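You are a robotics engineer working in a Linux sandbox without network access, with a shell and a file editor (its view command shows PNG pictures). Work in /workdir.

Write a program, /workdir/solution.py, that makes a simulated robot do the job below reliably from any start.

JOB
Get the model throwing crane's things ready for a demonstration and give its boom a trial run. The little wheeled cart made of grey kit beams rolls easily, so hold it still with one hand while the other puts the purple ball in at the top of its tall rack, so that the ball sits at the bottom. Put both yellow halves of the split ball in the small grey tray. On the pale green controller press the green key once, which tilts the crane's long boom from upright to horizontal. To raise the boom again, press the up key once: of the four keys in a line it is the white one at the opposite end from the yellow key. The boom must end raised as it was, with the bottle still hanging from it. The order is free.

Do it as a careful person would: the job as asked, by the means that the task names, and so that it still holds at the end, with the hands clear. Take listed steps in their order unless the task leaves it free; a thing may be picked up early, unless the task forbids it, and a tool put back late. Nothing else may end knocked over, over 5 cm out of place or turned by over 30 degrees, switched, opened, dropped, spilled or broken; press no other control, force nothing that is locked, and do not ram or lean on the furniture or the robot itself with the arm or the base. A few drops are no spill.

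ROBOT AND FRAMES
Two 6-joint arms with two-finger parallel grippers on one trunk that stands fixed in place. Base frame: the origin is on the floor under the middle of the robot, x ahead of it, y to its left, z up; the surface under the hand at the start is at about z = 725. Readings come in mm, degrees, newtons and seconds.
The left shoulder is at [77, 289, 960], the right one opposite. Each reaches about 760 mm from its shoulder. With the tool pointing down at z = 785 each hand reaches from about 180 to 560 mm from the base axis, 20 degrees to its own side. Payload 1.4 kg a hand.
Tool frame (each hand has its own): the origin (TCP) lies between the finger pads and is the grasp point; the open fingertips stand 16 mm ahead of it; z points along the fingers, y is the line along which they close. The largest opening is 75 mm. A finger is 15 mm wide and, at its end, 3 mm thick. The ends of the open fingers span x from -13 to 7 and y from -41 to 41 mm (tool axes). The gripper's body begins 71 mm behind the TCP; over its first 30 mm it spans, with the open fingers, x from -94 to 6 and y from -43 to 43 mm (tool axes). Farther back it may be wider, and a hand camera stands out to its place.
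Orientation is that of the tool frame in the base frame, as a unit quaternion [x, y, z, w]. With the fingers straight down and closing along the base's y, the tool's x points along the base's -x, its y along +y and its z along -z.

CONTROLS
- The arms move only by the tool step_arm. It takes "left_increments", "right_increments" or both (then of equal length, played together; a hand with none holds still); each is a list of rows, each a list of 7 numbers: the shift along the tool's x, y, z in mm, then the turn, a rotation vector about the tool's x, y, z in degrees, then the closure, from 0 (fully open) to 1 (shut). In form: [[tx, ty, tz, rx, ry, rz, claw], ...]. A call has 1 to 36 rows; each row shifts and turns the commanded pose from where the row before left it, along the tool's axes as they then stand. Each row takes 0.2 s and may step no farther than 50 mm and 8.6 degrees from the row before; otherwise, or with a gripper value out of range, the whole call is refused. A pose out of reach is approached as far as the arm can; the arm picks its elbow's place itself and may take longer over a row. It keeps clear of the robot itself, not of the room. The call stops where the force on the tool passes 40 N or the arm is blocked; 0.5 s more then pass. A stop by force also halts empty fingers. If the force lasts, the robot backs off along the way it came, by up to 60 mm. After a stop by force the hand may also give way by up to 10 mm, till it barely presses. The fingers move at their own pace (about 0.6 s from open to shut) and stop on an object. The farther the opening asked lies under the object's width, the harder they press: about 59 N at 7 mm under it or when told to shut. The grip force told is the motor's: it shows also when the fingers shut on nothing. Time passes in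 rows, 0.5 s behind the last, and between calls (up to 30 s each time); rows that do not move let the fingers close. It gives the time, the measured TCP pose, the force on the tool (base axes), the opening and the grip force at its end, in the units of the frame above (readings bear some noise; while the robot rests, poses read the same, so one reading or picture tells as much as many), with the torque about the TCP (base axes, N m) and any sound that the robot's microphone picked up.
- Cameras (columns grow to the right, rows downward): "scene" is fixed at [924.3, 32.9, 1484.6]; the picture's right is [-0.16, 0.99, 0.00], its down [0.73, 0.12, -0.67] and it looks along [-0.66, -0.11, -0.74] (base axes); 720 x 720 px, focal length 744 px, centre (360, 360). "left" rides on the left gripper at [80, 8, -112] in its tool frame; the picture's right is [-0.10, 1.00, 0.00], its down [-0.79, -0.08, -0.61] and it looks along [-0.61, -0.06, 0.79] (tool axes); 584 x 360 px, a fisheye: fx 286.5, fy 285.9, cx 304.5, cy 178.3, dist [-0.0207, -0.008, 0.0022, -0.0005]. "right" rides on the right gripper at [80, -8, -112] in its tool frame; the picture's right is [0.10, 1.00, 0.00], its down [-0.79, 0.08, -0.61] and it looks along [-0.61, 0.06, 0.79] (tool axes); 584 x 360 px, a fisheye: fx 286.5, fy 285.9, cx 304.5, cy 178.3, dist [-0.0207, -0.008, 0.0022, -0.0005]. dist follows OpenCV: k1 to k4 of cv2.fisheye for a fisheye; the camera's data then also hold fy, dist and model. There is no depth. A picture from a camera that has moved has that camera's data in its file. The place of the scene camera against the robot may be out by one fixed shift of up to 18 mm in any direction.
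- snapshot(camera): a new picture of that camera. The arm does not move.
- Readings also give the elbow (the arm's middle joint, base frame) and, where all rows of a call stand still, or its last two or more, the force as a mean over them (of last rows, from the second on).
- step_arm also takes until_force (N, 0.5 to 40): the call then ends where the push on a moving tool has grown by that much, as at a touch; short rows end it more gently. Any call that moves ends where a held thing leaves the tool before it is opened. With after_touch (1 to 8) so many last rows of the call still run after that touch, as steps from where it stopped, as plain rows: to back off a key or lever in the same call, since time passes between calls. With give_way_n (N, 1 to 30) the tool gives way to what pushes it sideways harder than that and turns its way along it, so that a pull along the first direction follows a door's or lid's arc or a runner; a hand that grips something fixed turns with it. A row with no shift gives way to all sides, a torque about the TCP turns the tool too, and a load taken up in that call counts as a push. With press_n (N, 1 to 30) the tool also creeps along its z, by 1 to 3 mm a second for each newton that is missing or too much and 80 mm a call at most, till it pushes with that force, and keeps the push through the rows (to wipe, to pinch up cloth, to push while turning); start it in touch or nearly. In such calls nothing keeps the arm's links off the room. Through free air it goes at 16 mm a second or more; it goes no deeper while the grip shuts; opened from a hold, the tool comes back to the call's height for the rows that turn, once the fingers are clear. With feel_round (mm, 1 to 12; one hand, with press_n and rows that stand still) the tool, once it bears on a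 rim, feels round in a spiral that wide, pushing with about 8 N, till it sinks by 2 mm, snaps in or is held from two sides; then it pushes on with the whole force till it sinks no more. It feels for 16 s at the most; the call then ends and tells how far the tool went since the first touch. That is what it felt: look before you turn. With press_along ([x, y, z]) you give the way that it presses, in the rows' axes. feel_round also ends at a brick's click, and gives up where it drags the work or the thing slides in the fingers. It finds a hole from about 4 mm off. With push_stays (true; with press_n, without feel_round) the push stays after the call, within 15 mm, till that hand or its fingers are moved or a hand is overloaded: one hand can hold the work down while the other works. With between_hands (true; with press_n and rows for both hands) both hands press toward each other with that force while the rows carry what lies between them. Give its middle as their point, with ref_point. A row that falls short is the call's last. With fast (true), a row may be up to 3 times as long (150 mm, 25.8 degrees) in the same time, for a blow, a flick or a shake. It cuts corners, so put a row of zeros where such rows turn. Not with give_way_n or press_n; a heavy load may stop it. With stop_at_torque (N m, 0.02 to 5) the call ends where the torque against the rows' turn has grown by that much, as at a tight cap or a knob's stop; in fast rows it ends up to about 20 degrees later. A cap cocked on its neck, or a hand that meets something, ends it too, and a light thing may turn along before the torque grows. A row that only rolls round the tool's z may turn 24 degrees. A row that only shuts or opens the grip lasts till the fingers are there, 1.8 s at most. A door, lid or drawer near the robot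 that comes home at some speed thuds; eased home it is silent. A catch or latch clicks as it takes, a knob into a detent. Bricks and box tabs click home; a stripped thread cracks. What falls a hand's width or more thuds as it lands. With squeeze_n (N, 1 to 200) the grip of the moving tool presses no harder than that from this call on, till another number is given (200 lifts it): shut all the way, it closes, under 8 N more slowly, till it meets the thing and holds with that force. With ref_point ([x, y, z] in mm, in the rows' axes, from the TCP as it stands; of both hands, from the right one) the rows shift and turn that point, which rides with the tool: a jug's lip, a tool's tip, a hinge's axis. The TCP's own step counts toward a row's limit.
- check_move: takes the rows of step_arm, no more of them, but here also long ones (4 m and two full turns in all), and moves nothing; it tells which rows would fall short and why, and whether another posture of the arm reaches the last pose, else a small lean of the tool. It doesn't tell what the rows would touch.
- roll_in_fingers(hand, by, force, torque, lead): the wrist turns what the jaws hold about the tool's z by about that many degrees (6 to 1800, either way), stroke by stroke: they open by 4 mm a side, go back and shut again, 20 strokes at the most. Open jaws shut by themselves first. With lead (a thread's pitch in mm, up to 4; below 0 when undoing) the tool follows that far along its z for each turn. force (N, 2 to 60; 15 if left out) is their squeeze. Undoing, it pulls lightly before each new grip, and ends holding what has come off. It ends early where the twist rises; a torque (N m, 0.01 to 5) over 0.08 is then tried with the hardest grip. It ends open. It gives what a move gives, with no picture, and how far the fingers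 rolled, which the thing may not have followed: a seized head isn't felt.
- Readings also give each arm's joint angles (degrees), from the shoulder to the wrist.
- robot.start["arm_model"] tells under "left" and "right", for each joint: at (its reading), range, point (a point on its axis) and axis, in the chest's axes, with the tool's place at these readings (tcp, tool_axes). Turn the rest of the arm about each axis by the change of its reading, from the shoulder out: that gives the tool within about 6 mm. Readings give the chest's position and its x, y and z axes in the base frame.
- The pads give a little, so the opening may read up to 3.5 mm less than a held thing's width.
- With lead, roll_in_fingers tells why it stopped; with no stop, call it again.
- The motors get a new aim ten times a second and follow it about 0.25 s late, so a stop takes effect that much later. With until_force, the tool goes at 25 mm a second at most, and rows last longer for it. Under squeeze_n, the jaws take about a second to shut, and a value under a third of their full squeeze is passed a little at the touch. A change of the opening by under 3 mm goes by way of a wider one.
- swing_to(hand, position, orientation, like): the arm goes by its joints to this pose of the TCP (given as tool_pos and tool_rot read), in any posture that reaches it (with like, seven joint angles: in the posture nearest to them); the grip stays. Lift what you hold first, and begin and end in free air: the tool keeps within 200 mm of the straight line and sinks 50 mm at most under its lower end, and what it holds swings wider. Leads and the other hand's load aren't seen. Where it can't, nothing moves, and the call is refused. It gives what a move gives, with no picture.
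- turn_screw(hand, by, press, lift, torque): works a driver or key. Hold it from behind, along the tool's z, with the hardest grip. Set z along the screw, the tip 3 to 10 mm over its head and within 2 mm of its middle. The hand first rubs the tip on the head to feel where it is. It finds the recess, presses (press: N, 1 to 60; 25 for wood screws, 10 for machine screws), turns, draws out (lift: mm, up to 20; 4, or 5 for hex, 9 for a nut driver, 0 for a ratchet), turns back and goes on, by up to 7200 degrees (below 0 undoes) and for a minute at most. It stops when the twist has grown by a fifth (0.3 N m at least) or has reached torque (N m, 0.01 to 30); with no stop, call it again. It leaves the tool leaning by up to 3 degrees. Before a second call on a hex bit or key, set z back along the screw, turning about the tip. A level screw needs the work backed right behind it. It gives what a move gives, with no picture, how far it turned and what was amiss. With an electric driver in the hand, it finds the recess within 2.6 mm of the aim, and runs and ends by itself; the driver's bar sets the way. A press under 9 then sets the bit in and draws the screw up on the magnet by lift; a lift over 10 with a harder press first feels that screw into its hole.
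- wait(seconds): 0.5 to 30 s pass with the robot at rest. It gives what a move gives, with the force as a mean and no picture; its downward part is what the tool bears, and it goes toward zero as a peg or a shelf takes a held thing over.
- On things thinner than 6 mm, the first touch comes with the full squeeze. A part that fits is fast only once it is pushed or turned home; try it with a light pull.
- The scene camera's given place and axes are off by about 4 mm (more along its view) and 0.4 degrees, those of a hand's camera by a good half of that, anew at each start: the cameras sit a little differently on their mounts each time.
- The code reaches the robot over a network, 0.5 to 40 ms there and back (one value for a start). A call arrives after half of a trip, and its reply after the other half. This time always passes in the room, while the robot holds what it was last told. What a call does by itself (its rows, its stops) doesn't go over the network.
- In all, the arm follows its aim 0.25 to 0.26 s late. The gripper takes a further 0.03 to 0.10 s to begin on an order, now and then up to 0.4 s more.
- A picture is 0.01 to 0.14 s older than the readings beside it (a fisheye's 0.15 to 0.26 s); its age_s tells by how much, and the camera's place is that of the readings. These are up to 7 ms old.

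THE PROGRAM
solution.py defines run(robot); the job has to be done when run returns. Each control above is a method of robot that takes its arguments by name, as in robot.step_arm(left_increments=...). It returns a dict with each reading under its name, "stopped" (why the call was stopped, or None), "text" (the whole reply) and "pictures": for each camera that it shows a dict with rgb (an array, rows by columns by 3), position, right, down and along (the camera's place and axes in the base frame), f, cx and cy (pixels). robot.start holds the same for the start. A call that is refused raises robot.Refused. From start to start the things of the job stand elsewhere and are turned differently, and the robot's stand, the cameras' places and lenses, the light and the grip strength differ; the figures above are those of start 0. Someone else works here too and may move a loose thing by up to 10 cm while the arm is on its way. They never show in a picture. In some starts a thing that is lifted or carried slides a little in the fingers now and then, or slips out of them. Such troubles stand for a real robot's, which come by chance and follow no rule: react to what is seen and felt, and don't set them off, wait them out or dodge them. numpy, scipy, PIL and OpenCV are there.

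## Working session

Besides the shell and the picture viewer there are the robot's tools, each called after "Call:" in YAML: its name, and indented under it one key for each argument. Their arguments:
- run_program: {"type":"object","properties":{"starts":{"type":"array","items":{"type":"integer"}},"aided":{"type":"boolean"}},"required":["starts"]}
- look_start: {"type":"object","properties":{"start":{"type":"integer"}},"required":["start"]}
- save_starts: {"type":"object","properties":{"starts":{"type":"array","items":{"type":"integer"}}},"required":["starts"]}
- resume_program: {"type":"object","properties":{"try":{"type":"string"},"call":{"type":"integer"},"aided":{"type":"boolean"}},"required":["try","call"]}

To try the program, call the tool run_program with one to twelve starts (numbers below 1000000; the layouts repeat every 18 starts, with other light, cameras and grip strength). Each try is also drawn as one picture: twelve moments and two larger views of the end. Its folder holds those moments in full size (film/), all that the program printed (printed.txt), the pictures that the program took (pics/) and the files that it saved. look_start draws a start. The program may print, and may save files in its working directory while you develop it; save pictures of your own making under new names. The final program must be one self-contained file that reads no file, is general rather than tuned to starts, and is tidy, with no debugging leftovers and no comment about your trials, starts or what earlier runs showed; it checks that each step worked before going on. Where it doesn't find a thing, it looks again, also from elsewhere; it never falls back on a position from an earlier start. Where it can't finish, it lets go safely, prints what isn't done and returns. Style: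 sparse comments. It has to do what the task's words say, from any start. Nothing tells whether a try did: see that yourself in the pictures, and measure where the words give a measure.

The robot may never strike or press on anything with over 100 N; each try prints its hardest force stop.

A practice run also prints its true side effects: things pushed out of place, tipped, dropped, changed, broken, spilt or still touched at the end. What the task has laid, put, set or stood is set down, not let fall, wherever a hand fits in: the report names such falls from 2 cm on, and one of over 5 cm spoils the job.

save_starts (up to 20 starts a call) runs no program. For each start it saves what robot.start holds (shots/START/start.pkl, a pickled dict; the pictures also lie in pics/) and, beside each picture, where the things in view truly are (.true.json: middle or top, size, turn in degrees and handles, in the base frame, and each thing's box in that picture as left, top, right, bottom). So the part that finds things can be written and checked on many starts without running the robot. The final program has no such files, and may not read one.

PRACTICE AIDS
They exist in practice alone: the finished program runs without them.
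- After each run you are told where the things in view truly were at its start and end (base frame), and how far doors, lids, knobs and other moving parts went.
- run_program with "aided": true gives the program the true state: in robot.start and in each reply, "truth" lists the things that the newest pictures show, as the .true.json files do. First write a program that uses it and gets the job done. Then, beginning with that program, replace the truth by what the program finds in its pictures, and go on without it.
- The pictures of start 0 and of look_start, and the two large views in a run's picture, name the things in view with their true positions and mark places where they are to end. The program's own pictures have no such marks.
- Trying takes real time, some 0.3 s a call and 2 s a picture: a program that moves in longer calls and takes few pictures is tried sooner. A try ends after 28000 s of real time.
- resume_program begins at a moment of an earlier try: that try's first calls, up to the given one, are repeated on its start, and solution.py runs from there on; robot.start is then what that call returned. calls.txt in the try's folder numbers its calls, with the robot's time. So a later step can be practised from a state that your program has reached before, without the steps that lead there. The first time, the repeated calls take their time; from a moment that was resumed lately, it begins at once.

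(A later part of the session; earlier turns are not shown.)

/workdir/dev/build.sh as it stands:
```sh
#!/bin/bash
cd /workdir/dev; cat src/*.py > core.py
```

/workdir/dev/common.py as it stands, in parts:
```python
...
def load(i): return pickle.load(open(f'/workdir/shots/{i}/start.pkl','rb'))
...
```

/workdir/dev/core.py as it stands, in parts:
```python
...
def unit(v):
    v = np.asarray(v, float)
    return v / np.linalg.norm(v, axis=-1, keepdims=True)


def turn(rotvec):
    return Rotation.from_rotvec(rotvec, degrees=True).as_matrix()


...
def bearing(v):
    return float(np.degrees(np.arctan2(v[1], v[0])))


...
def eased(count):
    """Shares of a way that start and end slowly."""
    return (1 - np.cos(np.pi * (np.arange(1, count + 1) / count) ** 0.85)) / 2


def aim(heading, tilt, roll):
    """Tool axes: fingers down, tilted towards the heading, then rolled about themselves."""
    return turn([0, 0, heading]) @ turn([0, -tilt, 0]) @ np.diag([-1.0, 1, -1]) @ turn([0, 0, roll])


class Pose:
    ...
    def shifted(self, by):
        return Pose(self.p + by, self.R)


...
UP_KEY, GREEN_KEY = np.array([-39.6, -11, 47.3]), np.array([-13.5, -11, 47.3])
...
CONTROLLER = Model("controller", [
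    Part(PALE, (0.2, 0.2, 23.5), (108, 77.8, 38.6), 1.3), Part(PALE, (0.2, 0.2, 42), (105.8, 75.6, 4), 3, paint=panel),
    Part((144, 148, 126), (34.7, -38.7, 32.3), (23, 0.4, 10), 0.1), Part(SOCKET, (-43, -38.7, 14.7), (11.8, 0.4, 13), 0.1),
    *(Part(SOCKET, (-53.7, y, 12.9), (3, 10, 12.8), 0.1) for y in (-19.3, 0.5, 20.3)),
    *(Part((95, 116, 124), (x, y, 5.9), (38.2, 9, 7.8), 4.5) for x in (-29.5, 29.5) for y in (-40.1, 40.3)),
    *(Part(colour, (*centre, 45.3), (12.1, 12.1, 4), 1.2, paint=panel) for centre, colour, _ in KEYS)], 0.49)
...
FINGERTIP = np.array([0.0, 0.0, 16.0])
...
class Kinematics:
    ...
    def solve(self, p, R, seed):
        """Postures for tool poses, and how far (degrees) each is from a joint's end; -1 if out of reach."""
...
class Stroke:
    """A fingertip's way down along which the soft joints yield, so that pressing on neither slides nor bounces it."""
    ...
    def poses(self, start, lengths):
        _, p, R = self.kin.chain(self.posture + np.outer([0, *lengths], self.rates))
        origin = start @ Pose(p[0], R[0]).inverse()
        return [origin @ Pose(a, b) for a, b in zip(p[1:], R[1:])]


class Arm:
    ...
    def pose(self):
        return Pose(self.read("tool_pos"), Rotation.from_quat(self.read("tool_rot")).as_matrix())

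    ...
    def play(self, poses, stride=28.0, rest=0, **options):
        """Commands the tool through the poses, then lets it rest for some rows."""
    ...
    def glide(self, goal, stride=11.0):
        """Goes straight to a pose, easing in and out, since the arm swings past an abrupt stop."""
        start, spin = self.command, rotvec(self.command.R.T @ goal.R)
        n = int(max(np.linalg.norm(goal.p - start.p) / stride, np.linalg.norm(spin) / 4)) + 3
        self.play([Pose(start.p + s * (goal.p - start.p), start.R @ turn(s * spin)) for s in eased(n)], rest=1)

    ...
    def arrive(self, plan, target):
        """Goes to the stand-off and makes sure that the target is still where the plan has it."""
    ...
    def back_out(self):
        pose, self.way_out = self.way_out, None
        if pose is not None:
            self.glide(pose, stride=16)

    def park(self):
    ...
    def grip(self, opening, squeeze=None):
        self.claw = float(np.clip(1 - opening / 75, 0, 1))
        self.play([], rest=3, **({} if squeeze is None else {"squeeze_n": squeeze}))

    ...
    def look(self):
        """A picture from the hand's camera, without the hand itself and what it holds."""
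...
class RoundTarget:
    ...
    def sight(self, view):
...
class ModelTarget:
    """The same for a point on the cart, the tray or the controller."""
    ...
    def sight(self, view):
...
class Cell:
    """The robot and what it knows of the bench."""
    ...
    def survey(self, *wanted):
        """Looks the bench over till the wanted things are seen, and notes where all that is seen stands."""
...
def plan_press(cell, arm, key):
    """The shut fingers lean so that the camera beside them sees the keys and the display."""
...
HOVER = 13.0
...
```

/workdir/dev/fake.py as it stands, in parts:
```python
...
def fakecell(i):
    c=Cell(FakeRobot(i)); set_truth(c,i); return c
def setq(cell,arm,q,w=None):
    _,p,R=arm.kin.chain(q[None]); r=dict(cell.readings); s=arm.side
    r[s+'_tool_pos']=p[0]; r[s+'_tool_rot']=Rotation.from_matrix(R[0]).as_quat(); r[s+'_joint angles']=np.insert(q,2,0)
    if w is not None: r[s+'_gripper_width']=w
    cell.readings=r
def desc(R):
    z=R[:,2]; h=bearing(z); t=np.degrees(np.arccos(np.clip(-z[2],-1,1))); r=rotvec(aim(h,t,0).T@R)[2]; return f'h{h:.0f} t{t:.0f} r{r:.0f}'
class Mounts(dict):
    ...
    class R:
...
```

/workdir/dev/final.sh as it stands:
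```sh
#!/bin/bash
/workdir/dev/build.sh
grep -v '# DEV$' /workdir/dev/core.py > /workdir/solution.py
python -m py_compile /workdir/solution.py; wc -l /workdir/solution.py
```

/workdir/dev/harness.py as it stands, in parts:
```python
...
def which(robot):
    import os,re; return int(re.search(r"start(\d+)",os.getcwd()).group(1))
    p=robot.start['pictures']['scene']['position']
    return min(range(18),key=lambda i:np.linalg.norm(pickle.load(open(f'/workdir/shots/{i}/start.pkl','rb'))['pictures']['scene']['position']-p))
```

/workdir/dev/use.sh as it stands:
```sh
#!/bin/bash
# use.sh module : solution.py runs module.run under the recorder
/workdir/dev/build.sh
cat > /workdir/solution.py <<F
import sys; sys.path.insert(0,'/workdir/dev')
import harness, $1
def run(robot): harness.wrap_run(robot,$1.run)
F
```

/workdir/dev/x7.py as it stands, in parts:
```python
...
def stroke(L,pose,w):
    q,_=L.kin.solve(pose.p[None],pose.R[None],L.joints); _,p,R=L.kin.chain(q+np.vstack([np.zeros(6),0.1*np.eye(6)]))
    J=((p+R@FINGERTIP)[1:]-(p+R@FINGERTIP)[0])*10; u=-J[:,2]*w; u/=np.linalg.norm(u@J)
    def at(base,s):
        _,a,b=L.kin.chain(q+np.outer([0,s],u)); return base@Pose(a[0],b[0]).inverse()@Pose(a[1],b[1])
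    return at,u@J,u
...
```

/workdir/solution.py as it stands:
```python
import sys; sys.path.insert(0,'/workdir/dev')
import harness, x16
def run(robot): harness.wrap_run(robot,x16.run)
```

```bash
cd /workdir/dev; ./final.sh; cat > t65.py <<'E'
import sys
from fake import *
import glob,collections
np.set_printoptions(precision=1,suppress=True,linewidth=200)
for r in (31,32,33,34,35):
    O=[dict(o,start=int(f.split('start')[1].split('/')[0])) for f in glob.glob(f'/workdir/runs/{r:03d}_*/keys.pkl') for o in pickle.load(open(f,'rb'))]
    print('run',r)
    for st in sorted({o['start'] for o in O}):
      for cfg in (sorted({o['cfg'] for o in O},key=str) if r>=34 else [None]):
        S=[o for o in O if o['start']==st and (cfg is None or o['cfg']==cfg)]
        if not S: continue
        k=np.array([o['clicks']+(o['back'] or 0) for o in S]); w=np.mean([o['way'] for o in S],0)
        print('  ',st,st%18,cfg,len(S),'multi',(k>1).sum(),'q',np.mean([o['q'] for o in S],0),'slant',np.degrees(np.arctan2(np.hypot(*w[:2]),-w[2])).round(0),'tip',np.mean([o['tip'] for o in S],0),'gap',np.mean([o['gap'] for o in S]).round(1),'lag',np.mean([o['lag'] for o in S]).round(1))
E
python t65.py
```

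```text
1426 /workdir/solution.py
run 31
   303 15 None 192 multi 10 q [ 39.3  67.7  60.6   0.2 109.  -75.3] slant 22.0 tip [ 0.5  0.3 -1.8] gap 10.6 lag 10.7
   304 16 None 192 multi 7 q [ 31.9  60.6  79.3 -12.7 103.4 -79.6] slant 25.0 tip [ 0.4  0.1 -0.8] gap 9.9 lag 9.3
   306 0 None 192 multi 4 q [ 32.6  59.5  78.7 -10.5 104.8 -78.9] slant 25.0 tip [ 0.2  0.3 -1.6] gap 10.3 lag 10.7
   307 1 None 192 multi 8 q [ 32.6  69.9  58.3  -1.5 101.2 -81.7] slant 22.0 tip [ 0.1  0.1 -2.7] gap 10.5 lag 11.5
   312 6 None 192 multi 3 q [ 24.7  55.1  91.4 -20.2  97.9 -83.9] slant 27.0 tip [ 0.1 -0.  -1.3] gap 10.5 lag 12.2
   313 7 None 192 multi 10 q [ 38.   58.5  81.6 -11.9 108.1 -75.9] slant 25.0 tip [ 0.4  0.5 -1.4] gap 10.0 lag 6.8
run 32
   303 15 None 320 multi 23 q [ 39.8  67.3  63.   -3.3 110.9 -74.4] slant 22.0 tip [ -2.3   2.  -11.3] gap 10.7 lag 11.1
   313 7 None 320 multi 8 q [ 38.2  58.   83.9 -15.7 108.5 -76.2] slant 25.0 tip [ -3.7   2.6 -11.4] gap 10.4 lag 9.1
   316 10 None 320 multi 12 q [ 31.3  62.3  80.8 -18.  103.4 -80.3] slant 26.0 tip [ -3.3   1.7 -10. ] gap 10.5 lag 10.9
   317 11 None 320 multi 16 q [ 32.   72.6  57.5  -5.  101.9 -81.5] slant 23.0 tip [ -3.2   0.9 -10.9] gap 10.5 lag 12.3
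   319 13 None 320 multi 13 q [ 31.9  61.5  79.5 -16.  104.2 -79.6] slant 25.0 tip [ -3.6   1.2 -10.6] gap 10.5 lag 11.3
   321 15 None 320 multi 27 q [ 39.7  67.1  63.2  -3.5 110.4 -74.8] slant 22.0 tip [ -2.5   2.1 -11.6] gap 10.6 lag 10.6
run 33
   303 15 None 264 multi 14 q [ 39.9  67.3  63.2  -3.8 111.  -74.3] slant 22.0 tip [ -2.4   1.8 -11. ] gap 10.7 lag 14.5
   307 1 None 264 multi 5 q [ 32.9  69.1  61.7  -5.9 102.1 -81.9] slant 22.0 tip [ -2.7   0.9 -11.2] gap 10.6 lag 13.9
   312 6 None 264 multi 0 q [ 24.9  55.2  93.4 -24.3  98.6 -84.6] slant 26.0 tip [ -3.8   0.8 -10.4] gap 10.6 lag 13.1
   322 16 None 264 multi 1 q [ 32.2  60.3  81.6 -16.5 104.4 -79.8] slant 25.0 tip [-3.2  1.7 -9.5] gap 9.9 lag 9.7
   323 17 None 264 multi 3 q [ 30.4  65.2  78.4 -18.6 102.6 -81.1] slant 27.0 tip [-3.5  1.9 -9.4] gap 10.2 lag 11.8
run 34
   303 15 (1, 0) 72 multi 1 q [ 42.2  69.9  62.2  -9.4 120.5 -71.6] slant 22.0 tip [ -3.7   3.  -14.7] gap 15.1 lag 15.0
   303 15 (1, 1.5) 72 multi 4 q [ 41.5  69.1  64.3 -11.5 118.  -74.1] slant 22.0 tip [ -3.1   2.9 -13.8] gap 14.3 lag 13.5
   303 15 (1.7, 0) 72 multi 1 q [ 41.5  68.5  65.2 -11.6 117.8 -74.5] slant 24.0 tip [ -5.2   3.6 -14.8] gap 15.6 lag 19.5
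   303 15 (1.7, 1.5) 72 multi 0 q [ 42.   70.2  61.5  -8.9 120.1 -72. ] slant 23.0 tip [ -4.5   4.  -14. ] gap 14.9 lag 13.2
   307 1 (1, 0) 72 multi 0 q [ 34.6  70.5  63.2 -13.8 109.3 -78.2] slant 21.0 tip [ -4.4   1.6 -14.6] gap 14.6 lag 13.7
   307 1 (1, 1.5) 72 multi 0 q [ 33.7  69.2  66.4 -16.5 105.3 -81.9] slant 21.0 tip [ -4.7   1.8 -14.3] gap 14.5 lag 9.9
   307 1 (1.7, 0) 72 multi 0 q [ 33.7  69.   66.7 -16.6 105.2 -81.6] slant 23.0 tip [ -4.8   1.8 -13.8] gap 14.0 lag 9.9
   307 1 (1.7, 1.5) 72 multi 0 q [ 34.6  70.9  62.3 -13.3 109.2 -78.3] slant 23.0 tip [ -5.8   2.  -14.9] gap 15.2 lag 17.1
   317 11 (1, 0) 72 multi 0 q [ 32.9  72.7  62.3 -15.5 105.6 -82. ] slant 22.0 tip [ -5.    1.8 -14.1] gap 14.5 lag 10.9
   317 11 (1, 1.5) 72 multi 0 q [ 33.4  74.1  59.3 -13.8 108.1 -79.5] slant 22.0 tip [ -4.4   2.1 -14.6] gap 14.6 lag 14.4
   317 11 (1.7, 0) 72 multi 1 q [ 33.7  73.8  59.8 -13.8 108.8 -79.1] slant 24.0 tip [ -5.9   2.1 -14.5] gap 14.9 lag 14.5
   317 11 (1.7, 1.5) 72 multi 0 q [ 32.8  73.1  62.  -16.3 105.4 -82.1] slant 24.0 tip [ -5.5   1.9 -14. ] gap 14.4 lag 11.9
   321 15 (1, 0) 72 multi 3 q [ 40.9  67.   68.5 -14.7 114.8 -75.4] slant 22.0 tip [ -4.3   2.7 -15.1] gap 14.9 lag 16.2
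   321 15 (1, 1.5) 72 multi 3 q [ 42.   70.2  60.9  -7.9 120.3 -71.5] slant 22.0 tip [ -3.8   3.4 -14.9] gap 14.9 lag 12.8
   321 15 (1.7, 0) 72 multi 2 q [ 42.1  69.8  62.5  -9.7 120.2 -71.9] slant 23.0 tip [ -4.3   4.  -14.4] gap 14.5 lag 12.9
   321 15 (1.7, 1.5) 72 multi 1 q [ 40.6  67.1  68.  -13.8 114.3 -75.7] slant 24.0 tip [ -5.2   3.3 -14.4] gap 14.9 lag 15.9
   339 15 (1, 0) 72 multi 3 q [ 41.5  68.3  65.8 -12.3 117.3 -73.3] slant 22.0 tip [ -3.9   2.5 -14.3] gap 14.9 lag 12.1
   339 15 (1, 1.5) 72 multi 4 q [ 40.4  66.6  69.8 -16.  112.8 -77.3] slant 22.0 tip [ -3.7   2.1 -13.4] gap 14.0 lag 10.8
   339 15 (1.7, 0) 72 multi 0 q [ 40.3  66.1  70.4 -15.6 112.5 -77.3] slant 24.0 tip [ -5.    2.7 -13.6] gap 14.4 lag 8.8
   339 15 (1.7, 1.5) 72 multi 0 q [ 41.1  68.4  66.2 -13.5 116.9 -74.1] slant 24.0 tip [ -3.7   3.4 -13.3] gap 14.3 lag 8.8
run 35
   304 16 (1.7, 1) 144 multi 2 q [ 32.9  60.9  83.  -21.5 106.8 -78.7] slant 27.0 tip [ -5.3   2.2 -11.7] gap 13.1 lag 13.1
   304 16 (2.4, 1) 144 multi 0 q [ 32.8  60.9  82.7 -21.  106.7 -78.6] slant 29.0 tip [ -6.3   2.4 -11.6] gap 13.1 lag 8.6
   312 6 (1.7, 1) 144 multi 0 q [ 25.5  55.8  94.8 -28.9 100.6 -85.1] slant 29.0 tip [ -6.8   2.1 -12. ] gap 13.2 lag 8.6
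   312 6 (2.4, 1) 144 multi 0 q [ 25.4  55.9  94.6 -28.7 100.5 -84.9] slant 30.0 tip [ -7.2   2.3 -11.5] gap 12.8 lag 7.5
   313 7 (1.7, 1) 144 multi 0 q [ 39.   59.   84.5 -19.6 111.6 -75.7] slant 27.0 tip [ -5.3   3.7 -12.7] gap 12.5 lag 9.5
   313 7 (2.4, 1) 144 multi 0 q [ 39.   58.9  84.4 -19.2 111.6 -75.4] slant 29.0 tip [ -6.6   4.2 -12.9] gap 12.9 lag 6.8
   323 17 (1.7, 1) 144 multi 0 q [ 30.9  65.8  79.7 -23.4 104.5 -79.9] slant 29.0 tip [ -5.7   1.7 -11.2] gap 12.6 lag 10.6
   323 17 (2.4, 1) 144 multi 1 q [ 30.9  65.7  79.6 -23.2 104.2 -80.1] slant 30.0 tip [ -7.    2.4 -11.9] gap 13.5 lag 11.8
   339 15 (1.7, 1) 144 multi 0 q [ 40.4  66.9  67.7 -12.1 113.1 -76.5] slant 24.0 tip [ -4.2   2.5 -12.2] gap 13.0 lag 9.7
   339 15 (2.4, 1) 144 multi 1 q [ 40.4  67.1  66.7 -10.9 113.2 -76.1] slant 25.0 tip [ -5.2   2.6 -12.3] gap 13.2 lag 8.5
```

View /workdir/runs/037_start1002/film.png

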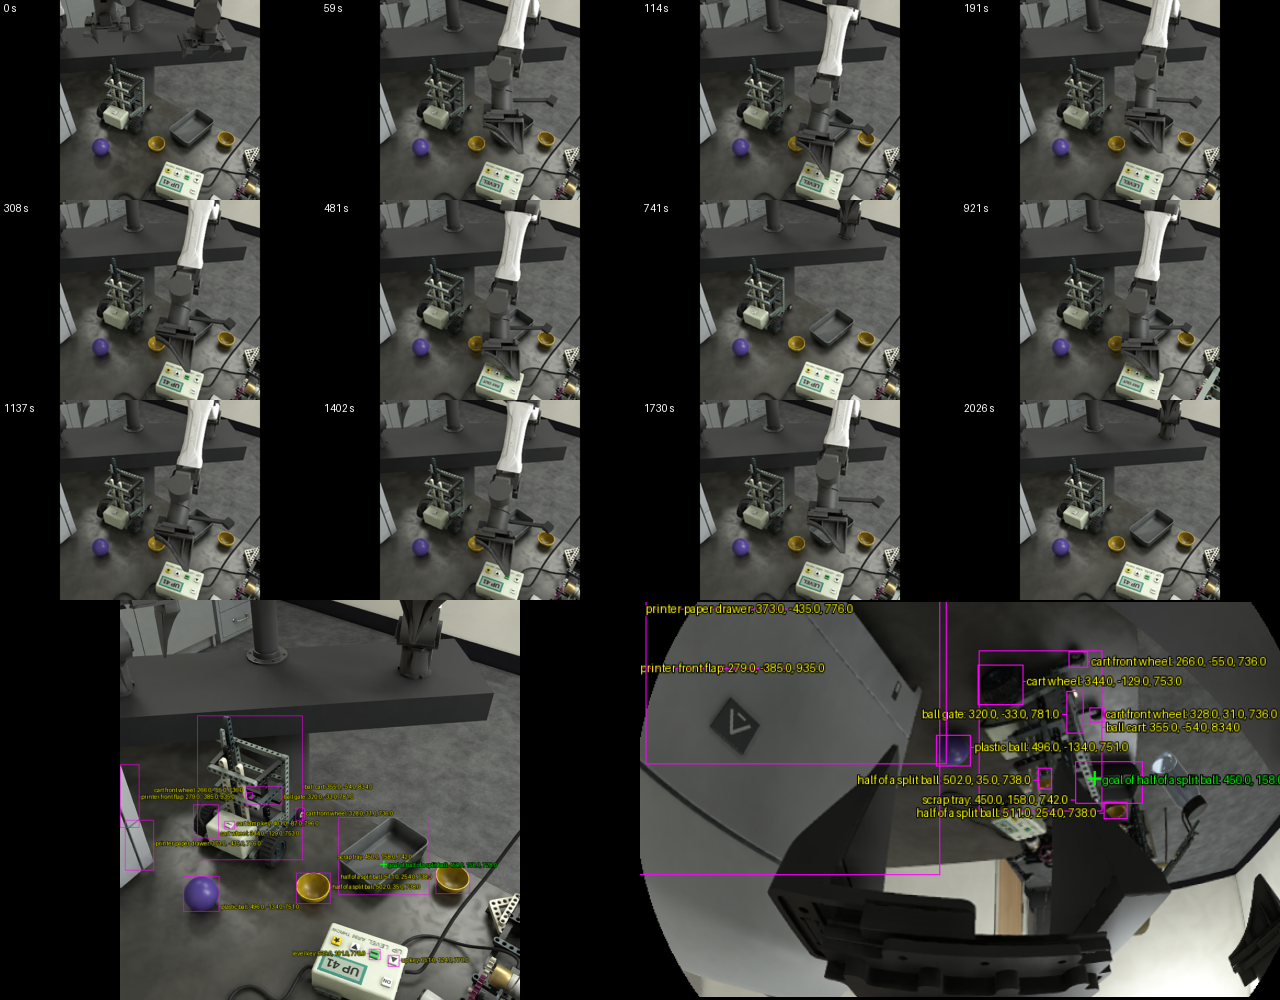

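```bash
cd /workdir/dev; cat > x17.py <<'E'
from fake import *
import core, harness, time
REPS=12
def run(robot):
    c=Cell(robot); c.survey('controller'); L,R=c.left,c.right; R.park(); L.grip(0,40)
    rng=np.random.default_rng(harness.which(robot)); out=[]; t0=time.time()
    clicks=lambda: c.readings.get('heard','').count('click')
    blocks=[(k,s,o) for k in (0,1) for s in (2,1.2) for o in (1,-1,3)]
    for b,(k,soft,out_) in enumerate(blocks):
      try:
        tilt=58; key,name=((GREEN_KEY,'level key'),(UP_KEY,'up key'))[k]
        L.adrift=True; L.park(); c.survey('controller')
        plan=plan_press(c,L,key); target=ModelTarget(CONTROLLER,c.places[CONTROLLER],key); L.arrive(plan,target)
        core.SOFTNESS=np.array([1,1,soft,2,0,0]); stroke=Stroke(L,plan.goal.shifted(target.offset)); ahead=unit(plan.goal.R[:,2]*[1,1,0])
        hover=plan.goal.shifted(target.offset+out_*ahead-HOVER*stroke.way); todo=[24,30]*REPS; n=0
        while todo and n<6*REPS and time.time()-t0<2000:
            want=rng.uniform(11,15); h=hover.shifted((HOVER-want)*stroke.way)
            L.way_out,*approach=stroke.poses(h,55*(np.r_[0,eased(14)]-1))
            L.glide(L.way_out) if np.linalg.norm(L.command.p-L.way_out.p)>5 else None
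            L.play(approach,rest=1); pre=clicks()
            if n%8==0 or n==1: target.sight(L.look())
            n+=1
            miss=plan.goal(FINGERTIP)+target.offset+out_*ahead-L.pose(FINGERTIP); gap=miss[2]/stroke.way[2]; aside=miss-gap*stroke.way
            if abs(aside@ahead)<1.3 and np.linalg.norm(aside)<4 and 8.5<gap<19 and not pre:
                d=todo.pop(); end=gap+d
                q0,p0=L.joints,L.pose(FINGERTIP); lag=(L.command(FINGERTIP)-p0)@stroke.way
                steps=np.ones(min(36,int(end/1.8))); down=stroke.poses(h,end*np.cumsum(steps)/steps.sum())
                L.play(down)
                t=[x for x in c.readings['truth'] if x['name']==name]; F=turn([0,0,bearing(ahead)])
                o=dict(cfg=(soft,out_,d),tilt=np.degrees(np.arccos(-plan.goal.R[2,2])),clicks=clicks(),now=t[0]['now'] if t else -1,gap=gap,aside=aside@F,dq=L.joints-q0,q=q0,tip=(L.pose(FINGERTIP)-p0)@F,lag=lag,back=0,key=k,at=t[0]['centre'] if t else None,way=stroke.way@F)
                L.glide(L.way_out,stride=16); o['back']=clicks()
                out.append(o)
                hover=hover.shifted(.3*(aside+(gap-want)*stroke.way))
            else:
                if pre: print('pre click',gap)
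                hover=hover.shifted(aside+(gap-want)*stroke.way)
        print(b,n,len(out),L.joints); L.back_out(); pickle.dump(out,open('keys.pkl','wb'))
        del robot.log[:], robot.calls[:]
      except Trouble as e: print(b,e)
    print(len(out))
E
./use.sh x17
```

```text
(no output)
```

Call:
run_program:
  starts: [1002,318]
  aided: true

```text
start 1002: the program ran to its end; ended at 2145 s after 681 calls; force stops 0; side effects: none; picture: runs/038_start1002/film.png
truly, at the start (base frame, mm): ball cart middle [355.0, -54.0, 834.0], turned -126.0 degrees; plastic ball middle [496.0, -134.0, 751.0], turned -160.0 degrees; cart ball rack top [344.0, -54.0, 770.0], turned -126.0 degrees; half of a split ball middle [511.0, 254.0, 738.0], turned -155.0 degrees; grey scrap tray top [450.0, 158.0, 728.0], turned -54.0 degrees; half of a split ball middle [502.0, 35.0, 738.0], turned -135.0 degrees; level key middle [640.0, 100.0, 770.0], slid to -0.0 (shut 0.0, open 2.0); up key middle [652.0, 123.0, 770.0], slid to -0.0 (shut 0.0, open 2.0); ball gate middle [320.0, -33.0, 781.0], turned to 0.0 degrees (shut 0.0, open 95.0); cart lamp key middle [401.0, -87.0, 796.0], slid to -0.0 (shut 0.0, open 2.0); cart front wheel middle [266.0, -55.0, 736.0], turned to 0.0 degrees (shut 0.0, open 360.0); scrap tray middle [450.0, 158.0, 742.0], turned -54.0 degrees; cart wheel middle [344.0, -129.0, 753.0], turned to 0.0 degrees (shut 0.0, open 360.0); cart front wheel middle [328.0, 31.0, 736.0], turned to 0.0 degrees (shut 0.0, open 360.0); cart wheel middle [423.0, -21.0, 753.0], turned to 0.0 degrees (shut 0.0, open 360.0); angle sensor cable middle [586.0, 253.0, 810.0]
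truly, at the end (base frame, mm): ball cart middle [355.0, -54.0, 834.0], turned -126.0 degrees; plastic ball middle [496.0, -134.0, 751.0], turned -160.0 degrees; cart ball rack top [344.0, -54.0, 770.0], turned -126.0 degrees; half of a split ball middle [511.0, 254.0, 738.0], turned -155.0 degrees; grey scrap tray top [450.0, 158.0, 728.0], turned -54.0 degrees; half of a split ball middle [502.0, 35.0, 738.0], turned -135.0 degrees; level key middle [638.0, 101.0, 770.0], slid to -0.0 (shut 0.0, open 2.0); up key middle [651.0, 124.0, 770.0], slid to -0.0 (shut 0.0, open 2.0); arm key middle [625.0, 77.0, 770.0], slid to -0.0 (shut 0.0, open 2.0); controller power key middle [679.0, 108.0, 770.0], slid to -0.0 (shut 0.0, open 2.0); throw key middle [613.0, 54.0, 770.0], slid to -0.0 (shut 0.0, open 2.0); crane controller middle [642.0, 82.0, 747.0], turned -119.0 degrees; angle sensor cable middle [584.0, 254.0, 809.0]; winch motor cable middle [626.0, 223.0, 745.0]; winch motor pinion middle [682.0, 239.0, 775.0], turned to -3.9 degrees (shut 0.0, open 360.0); boom catch middle [773.0, 168.0, 787.0], turned to -0.0 degrees (shut 0.0, open 20.0)
truly, parts that move: level key slides from 0 (shut) to 2 (open) mm: -0 at the start, -0 to 2 on the way, -0 at the end; up key slides from 0 (shut) to 2 (open) mm: -0 at the start, -0 to 2 on the way, -0 at the end; ball gate turns from 0 (shut) to 95 (open) degrees: 0 at the start, 0 to 0 on the way, 0 at the end; cart lamp key slides from 0 (shut) to 2 (open) mm: -0 at the start, -0 to -0 on the way, -0 at the end; cart front wheel turns from 0 (shut) to 360 (open) degrees: 0 at the start, 0 to 0 on the way, 0 at the end; cart wheel turns from 0 (shut) to 360 (open) degrees: 0 at the start, 0 to 0 on the way, 0 at the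 end; cart front wheel turns from 0 (shut) to 360 (open) degrees: 0 at the start, 0 to 0 on the way, 0 at the end; cart wheel turns from 0 (shut) to 360 (open) degrees: 0 at the start, 0 to 0 on the way, 0 at the end
  -5.3 -14.1] [0.7 2.1 1.1]
     sight controller 0.81 [  1.6  -7.2 -13.6] [0.8 2.1 0.9]
11 0 157 [ 25.1  47.   98.3 -21.5 106.2 -79.6]
157
real 2125

start 318: the program ran to its end; ended at 2134 s after 676 calls; force stops 0; side effects: none; picture: runs/038_start318/film.png
truly, at the start (base frame, mm): ball cart middle [355.0, -54.0, 834.0], turned -126.0 degrees; plastic ball middle [496.0, -134.0, 751.0], turned -160.0 degrees; cart ball rack top [344.0, -54.0, 770.0], turned -126.0 degrees; half of a split ball middle [511.0, 254.0, 738.0], turned -155.0 degrees; grey scrap tray top [450.0, 158.0, 728.0], turned -54.0 degrees; half of a split ball middle [502.0, 35.0, 738.0], turned -135.0 degrees; level key middle [639.0, 100.0, 770.0], slid to -0.0 (shut 0.0, open 2.0); up key middle [652.0, 123.0, 770.0], slid to -0.0 (shut 0.0, open 2.0); ball gate middle [320.0, -32.0, 781.0], turned to 0.0 degrees (shut 0.0, open 95.0); cart lamp key middle [401.0, -87.0, 796.0], slid to -0.0 (shut 0.0, open 2.0); cart front wheel middle [328.0, 31.0, 736.0], turned to 0.0 degrees (shut 0.0, open 360.0); cart front wheel middle [266.0, -55.0, 736.0], turned to 0.0 degrees (shut 0.0, open 360.0); cart wheel middle [344.0, -129.0, 753.0], turned to 0.0 degrees (shut 0.0, open 360.0); scrap tray middle [450.0, 158.0, 742.0], turned -54.0 degrees; cart wheel middle [423.0, -21.0, 753.0], turned to 0.0 degrees (shut 0.0, open 360.0); printer front flap middle [280.0, -385.0, 935.0], turned to -0.0 degrees (shut 0.0, open 88.0)
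truly, at the end (base frame, mm): ball cart middle [355.0, -54.0, 834.0], turned -126.0 degrees; plastic ball middle [496.0, -134.0, 751.0], turned -160.0 degrees; cart ball rack top [344.0, -54.0, 770.0], turned -126.0 degrees; half of a split ball middle [511.0, 254.0, 738.0], turned -155.0 degrees; grey scrap tray top [450.0, 158.0, 728.0], turned -54.0 degrees; half of a split ball middle [502.0, 35.0, 738.0], turned -135.0 degrees; level key middle [639.0, 101.0, 770.0], slid to -0.0 (shut 0.0, open 2.0); up key middle [651.0, 124.0, 770.0], slid to -0.0 (shut 0.0, open 2.0); arm key middle [626.0, 77.0, 770.0], slid to -0.0 (shut 0.0, open 2.0); controller power key middle [679.0, 108.0, 770.0], slid to -0.0 (shut 0.0, open 2.0); throw key middle [613.0, 54.0, 770.0], slid to -0.0 (shut 0.0, open 2.0); crane controller middle [642.0, 82.0, 747.0], turned -119.0 degrees; angle sensor cable middle [585.0, 254.0, 810.0]; winch motor cable middle [627.0, 223.0, 744.0]; winch motor pinion middle [682.0, 240.0, 775.0], turned to -3.3 degrees (shut 0.0, open 360.0); boom catch middle [773.0, 168.0, 787.0], turned to -0.0 degrees (shut 0.0, open 20.0)
truly, parts that move: level key slides from 0 (shut) to 2 (open) mm: -0 at the start, -0 to 2 on the way, -0 at the end; up key slides from 0 (shut) to 2 (open) mm: -0 at the start, -0 to 2 on the way, -0 at the end; ball gate turns from 0 (shut) to 95 (open) degrees: 0 at the start, 0 to 0 on the way, 0 at the end; cart lamp key slides from 0 (shut) to 2 (open) mm: -0 at the start, -0 to -0 on the way, -0 at the end; cart front wheel turns from 0 (shut) to 360 (open) degrees: 0 at the start, 0 to 0 on the way, 0 at the end; cart front wheel turns from 0 (shut) to 360 (open) degrees: 0 at the start, 0 to 0 on the way, 0 at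 the end; cart wheel turns from 0 (shut) to 360 (open) degrees: 0 at the start, 0 to 0 on the way, 0 at the end; cart wheel turns from 0 (shut) to 360 (open) degrees: 0 at the start, 0 to 0 on the way, 0 at the end
   8.7 -12.1] [1.  2.  0.1]
     sight controller 0.82 [ -6.   10.6 -14.1] [0.7 2.1 0.2]
11 0 152 [ 25.2  46.8  99.6 -23.6 105.7 -79.8]
152
real 2140
```

```bash
cd /workdir/dev; ./final.sh; cat > t66.py <<'E'
import sys
from fake import *
import glob,collections
np.set_printoptions(precision=1,suppress=True,linewidth=200)
r=int(sys.argv[1])
O=[dict(o,start=int(f.split('start')[1].split('/')[0])) for f in glob.glob(f'/workdir/runs/{r:03d}_*/keys.pkl') for o in pickle.load(open(f,'rb'))]
for st in sorted({o['start'] for o in O}):
  for key in (0,1):
    for cfg in sorted({o['cfg'] for o in O},key=str):
        S=[o for o in O if o['start']==st and o['cfg']==cfg and o['key']==key]
        if not S: continue
        k=np.array([o['clicks'] for o in S]); b=np.array([o['back'] for o in S]); w=np.mean([o['way'] for o in S],0)
        print('  ',st,key,cfg,len(S),'miss',(k==0).sum(),'multi',(k>1).sum(),'back',(b>0).sum(),'tilt',round(S[0]['tilt']),'slant',np.degrees(np.arctan2(np.hypot(*w[:2]),-w[2])).round(0),'tip',np.mean([o['tip'] for o in S],0),'now',np.percentile([o['now'] for o in S],[0,50]),'lag',np.mean([o['lag'] for o in S]).round(1))
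E
python t66.py 38
```

```text
1426 /workdir/solution.py
   318 0 (1.2, -1, 24) 12 miss 0 multi 1 back 0 tilt 58 slant 28.0 tip [ -6.    0.7 -11.6] now [1.5 1.8] lag 10.2
   318 0 (1.2, -1, 30) 12 miss 0 multi 1 back 0 tilt 58 slant 28.0 tip [ -7.2   1.1 -13.1] now [1.9 2. ] lag 11.4
   318 0 (1.2, 1, 24) 12 miss 0 multi 0 back 0 tilt 58 slant 28.0 tip [ -6.    0.6 -11.4] now [1.5 1.9] lag 11.1
   318 0 (1.2, 1, 30) 12 miss 0 multi 0 back 0 tilt 58 slant 28.0 tip [ -6.4   0.6 -11.8] now [1.9 2. ] lag 10.8
   318 0 (1.2, 3, 24) 12 miss 0 multi 0 back 0 tilt 58 slant 28.0 tip [ -7.3   1.6 -12.9] now [1.7 2. ] lag 9.5
   318 0 (1.2, 3, 30) 12 miss 0 multi 0 back 0 tilt 58 slant 28.0 tip [ -7.2   1.6 -12.3] now [2. 2.] lag 9.2
   318 0 (2, -1, 24) 12 miss 0 multi 0 back 0 tilt 58 slant 31.0 tip [ -8.1   1.5 -11.6] now [1.5 2. ] lag 9.6
   318 0 (2, -1, 30) 12 miss 0 multi 1 back 1 tilt 58 slant 31.0 tip [ -8.1   1.7 -11.2] now [2. 2.] lag 9.5
   318 0 (2, 1, 24) 12 miss 0 multi 2 back 0 tilt 58 slant 31.0 tip [ -8.    0.6 -11.6] now [1.4 1.9] lag 10.2
   318 0 (2, 1, 30) 12 miss 0 multi 1 back 1 tilt 58 slant 31.0 tip [ -8.6   0.4 -12.4] now [1.9 2. ] lag 10.6
   318 0 (2, 3, 24) 12 miss 0 multi 2 back 0 tilt 58 slant 31.0 tip [ -7.6   0.4 -10.5] now [1.3 1.5] lag 8.7
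   318 0 (2, 3, 30) 12 miss 0 multi 1 back 1 tilt 58 slant 31.0 tip [ -8.7   0.5 -12.3] now [2. 2.] lag 9.9
   318 1 (2, 1, 24) 4 miss 0 multi 0 back 0 tilt 58 slant 31.0 tip [ -5.8   2.4 -10.4] now [1.6 1.9] lag 10.2
   318 1 (2, 1, 30) 4 miss 0 multi 0 back 0 tilt 58 slant 31.0 tip [ -6.5   2.7 -10.5] now [2. 2.] lag 9.6
   1002 0 (1.2, -1, 24) 12 miss 0 multi 0 back 0 tilt 58 slant 29.0 tip [ -5.7   0.9 -10.8] now [1.4 1.9] lag 10.0
   1002 0 (1.2, -1, 30) 12 miss 0 multi 1 back 0 tilt 58 slant 29.0 tip [ -5.9   1.  -11.3] now [2. 2.] lag 10.3
   1002 0 (1.2, 1, 24) 12 miss 0 multi 2 back 0 tilt 58 slant 28.0 tip [ -6.1   0.9 -11.3] now [1.5 1.7] lag 14.0
   1002 0 (1.2, 1, 30) 12 miss 0 multi 0 back 0 tilt 58 slant 28.0 tip [ -6.2   1.  -11.4] now [2. 2.] lag 13.7
   1002 0 (1.2, 3, 24) 12 miss 0 multi 0 back 0 tilt 58 slant 29.0 tip [ -5.9   0.6 -11.5] now [1.4 1.6] lag 10.5
   1002 0 (1.2, 3, 30) 12 miss 0 multi 2 back 0 tilt 58 slant 29.0 tip [ -6.6   1.  -11.8] now [2. 2.] lag 10.8
   1002 0 (2, -1, 24) 12 miss 0 multi 2 back 0 tilt 58 slant 31.0 tip [-6.6  0.8 -9.9] now [1.4 1.8] lag 7.4
   1002 0 (2, -1, 30) 12 miss 0 multi 0 back 1 tilt 58 slant 31.0 tip [ -7.6   0.9 -11.4] now [1.9 2. ] lag 8.4
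   1002 0 (2, 1, 24) 12 miss 0 multi 1 back 2 tilt 58 slant 31.0 tip [ -7.2   1.  -10.6] now [1.5 1.7] lag 9.5
   1002 0 (2, 1, 30) 12 miss 0 multi 2 back 1 tilt 58 slant 31.0 tip [ -6.9   1.1 -10.1] now [1.8 2. ] lag 9.3
   1002 0 (2, 3, 24) 12 miss 0 multi 1 back 0 tilt 58 slant 31.0 tip [-7.   0.7 -9.8] now [1.3 1.6] lag 9.2
   1002 0 (2, 3, 30) 12 miss 0 multi 1 back 1 tilt 58 slant 31.0 tip [ -7.9   0.8 -11.5] now [1.9 2. ] lag 9.7
   1002 1 (2, 1, 24) 6 miss 0 multi 1 back 0 tilt 58 slant 31.0 tip [-5.7  1.7 -9.6] now [1.5 1.7] lag 9.5
   1002 1 (2, 1, 30) 7 miss 0 multi 2 back 1 tilt 58 slant 31.0 tip [ -6.3   2.1 -10.8] now [2. 2.] lag 10.0
```

```bash
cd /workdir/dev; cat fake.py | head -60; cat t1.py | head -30
```

```text
from common import *
import core; from core import *
class FakeRobot:
    def __init__(s,i): s.start=load(i)
def set_truth(cell,i):
    T=truth(i); o=off(i); c=T['ball cart'][0]; t=T['scrap tray'][0]
    cell.cart=Pose.flat(*c['centre'][:2],c['yaw'])@Pose([6.5,-8.4,0])
    cell.controller=Pose.flat(640+o[0],30+o[1],-118.5)@Pose([13.5,11,0]); cell.printer=Pose.flat(408+o[0],-292+o[1],-41.3)
    cell.tray=Pose.flat(*t['centre'][:2],t['yaw'])
    cell.places={CART:cell.cart,CONTROLLER:cell.controller,TRAY:cell.tray}; cell.anchor=cell.controller
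    cell.ball=Round(np.array(T['plastic ball'][0]['centre']),0,1); cell.halves=[Round(np.r_[h['centre'][:2],751],1,1) for h in T['half of a split ball']]
def fakecell(i):
    c=Cell(FakeRobot(i)); set_truth(c,i); return c
def setq(cell,arm,q,w=None):
    _,p,R=arm.kin.chain(q[None]); r=dict(cell.readings); s=arm.side
    r[s+'_tool_pos']=p[0]; r[s+'_tool_rot']=Rotation.from_matrix(R[0]).as_quat(); r[s+'_joint angles']=np.insert(q,2,0)
    if w is not None: r[s+'_gripper_width']=w
    cell.readings=r
def desc(R):
    z=R[:,2]; h=bearing(z); t=np.degrees(np.arccos(np.clip(-z[2],-1,1))); r=rotvec(aim(h,t,0).T@R)[2]; return f'h{h:.0f} t{t:.0f} r{r:.0f}'
class Mounts(dict):
    def __missing__(s,k):
        st=load(k[0]); s[k]=find_mount(View(st['pictures'][k[1]]),Pose(st[k[1]+'_tool_pos'],Rotation.from_quat(st[k[1]+'_tool_rot']).as_matrix()),k[1]); return s[k]
MOUNTS=Mounts()
def logview(e,load=None,start=None):
    """masked View of a logged picture"""
    if e['cam']=='scene': return View(e['pic'])
    class R:
        def snapshot(s,camera): return {'pictures':{camera:e['pic']}}
    class C: robot=R(); readings=e['state']
    a=Arm.__new__(Arm); a.cell=C; a.side=e['cam']; a.load=load; a.mount=MOUNTS[start,a.side] if start is not None else a.pose.inverse()@View(e['pic']).pose; return a.look()
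def logpose(e,s=None):
    s=s or e['cam']; st=e['state']; return Pose(st[s+'_tool_pos'],Rotation.from_quat(st[s+'_tool_rot']).as_matrix())

def overlay(v,model,pose,box=None,scale=2):
    u0,v0,u1,v1=box or (0,0,*v.free.shape[::-1]); px=np.stack(np.meshgrid(np.arange(u0,u1,1/scale),np.arange(v0,v1,1/scale)),-1)
    im,gap,_=model.render(pose,v.pose.p,v.rays(px)); pic=gam(lookup(v.rgb,px),.7); free=lookup(v.free,px)>0
    e=cv2.Canny(im.astype(np.uint8),30,60)>0; o=pic.copy(); o[e&free]=(255,0,0); return pic,o
from fake import *
import sys
def why(arm,P):
    lack,obs,q=arm.why; k=np.unravel_index(np.argmax(lack),lack.shape)
    return f'{desc(P.goal.R)} e{q[:,2].min():.0f} c{P.cost:.1f}'+(f' [{"AG"[k[0]]}{obs[k[1]].pose.p.astype(int)} {lack[k]:.1f}]' if lack[k]>.35 else '')
if __name__=='__main__':
  for i in map(int,sys.argv[1:]):
    c=fakecell(i); L,R=c.left,c.right; o=[]
    if i==0: p=c.controller.inverse()@c.printer; print(p.p,p.yaw)
    for b,park in((R,(230,-230,1015)),(L,(230,230,1015))):
        q,_=b.kin.solve(np.array([park],float),aim(0,0,0)[None],b.joints); setq(c,b,q[0])
    for h in list(c.halves):
        for a in (L,R):
            if a is R and h.centre[1]>60: continue
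            P=plan_pick(c,a,h); s=why(a,P)
            if P.cost<100: Q=plan_stow(c,a,h,P.goal); s+=' > '+why(a,Q)
            o.append('h'+a.side[0]+' '+s)
        c.halves.remove(h); c.stowed.append(c.tray.inverse()(Q.goal(h.in_tool)))
    o+=['\n   G '+why(L,plan_press(c,L,GREEN_KEY)),'U '+why(L,plan_press(c,L,UP_KEY)),'b '+why(R,plan_pick(c,R,c.ball))]
    H=plan_hold(c,L); o.append('H '+why(L,H)); setq(c,L,L.why[2][1],10); R.load=c.ball; c.ball=None; o.append('D '+why(R,plan_drop(c,R)))
    print(i,' | '.join(o),flush=True)
```

```bash
cd /workdir/dev; cat > t67.py <<'E'
from fake import *
import core
np.set_printoptions(precision=1,suppress=True,linewidth=200)
for i in range(18):
    c=fakecell(i); L,R=c.left,c.right; c.halves=[]
    for b,park in((R,(230,-230,1015)),(L,(230,230,1015))):
        q,_=b.kin.solve(np.array([park],float),aim(0,0,0)[None],b.joints); setq(c,b,q[0])
    o=[]
    for key in (GREEN_KEY,UP_KEY):
        P=plan_press(c,L,key); sl=[]
        for w in (1,2):
            core.SOFTNESS=np.array([1,1,w,2,0,0]); s=Stroke(L,P.goal); sl.append(round(np.degrees(np.arccos(-s.way[2]))))
        d=c.controller(key)-L.kin.points[0]
        o.append(f'{desc(P.goal.R)} q{s.posture} slant{sl} r{np.hypot(*d[:2]):.0f} dz{d[2]:.0f}')
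    print(i,' | '.join(o),flush=True)
E
timeout 200 python t67.py
```

```text
0 h-20 t58 r90 q[[ 31.7  61.3  87.3 -26.1  99.9 -83.7]] slant[26, 29] r640 dz-147 | h-8 t58 r90 q[[ 32.   64.3  80.  -19.9 110.4 -76.5]] slant[26, 28] r642 dz-147
1 h-16 t58 r90 q[[ 33.8  71.7  63.9 -12.4 104.7 -80.6]] slant[23, 25] r687 dz-147 | h-9 t58 r90 q[[ 32.8  74.2  58.2  -8.1 109.8 -77. ]] slant[23, 25] r688 dz-147
2 h-16 t58 r90 q[[ 33.8  71.7  63.9 -12.4 104.7 -80.6]] slant[23, 25] r687 dz-147 | h-9 t58 r90 q[[ 32.8  74.2  58.2  -8.2 109.8 -77. ]] slant[23, 25] r688 dz-147
3 h-20 t58 r90 q[[ 31.7  61.4  87.2 -26.1  99.9 -83.7]] slant[26, 29] r640 dz-147 | h-8 t58 r90 q[[ 32.   64.3  80.  -19.8 110.4 -76.5]] slant[26, 28] r642 dz-147
4 h-20 t58 r90 q[[ 31.6  61.4  87.3 -26.1  99.9 -83.8]] slant[26, 29] r640 dz-147 | h-8 t58 r90 q[[ 31.9  64.3  80.  -19.9 110.4 -76.5]] slant[26, 28] r642 dz-147
5 h-20 t58 r90 q[[ 31.6  61.4  87.2 -26.   99.9 -83.7]] slant[26, 29] r640 dz-147 | h-8 t58 r90 q[[ 31.9  64.3  80.  -19.8 110.4 -76.5]] slant[26, 28] r642 dz-147
6 h-19 t58 r90 q[[ 24.5  56.7  98.4 -32.9  94.7 -87.1]] slant[27, 30] r614 dz-147 | h-7 t58 r90 q[[ 25.1  59.1  92.1 -27.8 105.6 -80. ]] slant[27, 30] r618 dz-147
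7 h-19 t58 r90 q[[ 37.7  60.   90.1 -26.7 105.5 -80.1]] slant[27, 30] r624 dz-147 | h-7 t58 r90 q[[ 37.7  62.8  82.7 -19.5 115.7 -72.5]] slant[27, 30] r624 dz-147
8 h-20 t58 r90 q[[ 31.7  61.4  87.2 -26.   99.9 -83.7]] slant[26, 29] r640 dz-147 | h-8 t58 r90 q[[ 32.   64.3  79.9 -19.8 110.4 -76.5]] slant[26, 28] r642 dz-147
9 h-20 t58 r90 q[[ 31.7  61.3  87.3 -26.1  99.9 -83.7]] slant[26, 29] r640 dz-147 | h-8 t58 r90 q[[ 31.9  64.2  80.1 -19.8 110.4 -76.5]] slant[26, 28] r642 dz-147
10 h-20 t58 r90 q[[ 31.6  61.4  87.2 -26.   99.9 -83.8]] slant[26, 29] r640 dz-147 | h-8 t58 r90 q[[ 31.9  64.3  80.  -19.8 110.4 -76.5]] slant[26, 28] r642 dz-147
11 h-16 t58 r90 q[[ 33.8  71.8  63.8 -12.4 104.7 -80.6]] slant[23, 25] r687 dz-147 | h-9 t58 r90 q[[ 32.8  74.3  58.1  -8.1 109.8 -77. ]] slant[23, 25] r688 dz-147
12 h-19 t58 r90 q[[ 24.5  56.6  98.6 -33.1  94.7 -87.1]] slant[27, 30] r613 dz-147 | h-7 t58 r90 q[[ 25.1  59.   92.4 -28.  105.6 -80. ]] slant[27, 30] r618 dz-147
13 h-20 t58 r90 q[[ 31.7  61.4  87.2 -26.   99.9 -83.8]] slant[26, 29] r640 dz-147 | h-8 t58 r90 q[[ 31.9  64.3  79.9 -19.8 110.4 -76.5]] slant[26, 28] r642 dz-147
14 h-19 t58 r90 q[[ 37.7  60.   90.1 -26.7 105.5 -80. ]] slant[27, 30] r624 dz-147 | h-7 t58 r90 q[[ 37.8  62.9  82.6 -19.5 115.7 -72.5]] slant[27, 30] r624 dz-147
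15 h-15 t58 r90 q[[ 39.2  70.4  66.5 -12.5 110.  -76.9]] slant[24, 26] r673 dz-147 | h-8 t58 r90 q[[ 38.1  72.6  61.2  -8.1 115.  -73.1]] slant[24, 26] r672 dz-147
16 h-20 t58 r90 q[[ 31.6  61.3  87.2 -26.   99.9 -83.7]] slant[26, 29] r640 dz-147 | h-8 t58 r90 q[[ 31.9  64.3  80.  -19.8 110.4 -76.5]] slant[26, 28] r642 dz-147
17 h-20 t58 r90 q[[ 31.6  61.4  87.3 -26.1  99.9 -83.8]] slant[26, 29] r640 dz-147 | h-8 t58 r90 q[[ 31.9  64.3  80.  -19.8 110.4 -76.6]] slant[26, 28] r642 dz-147
```

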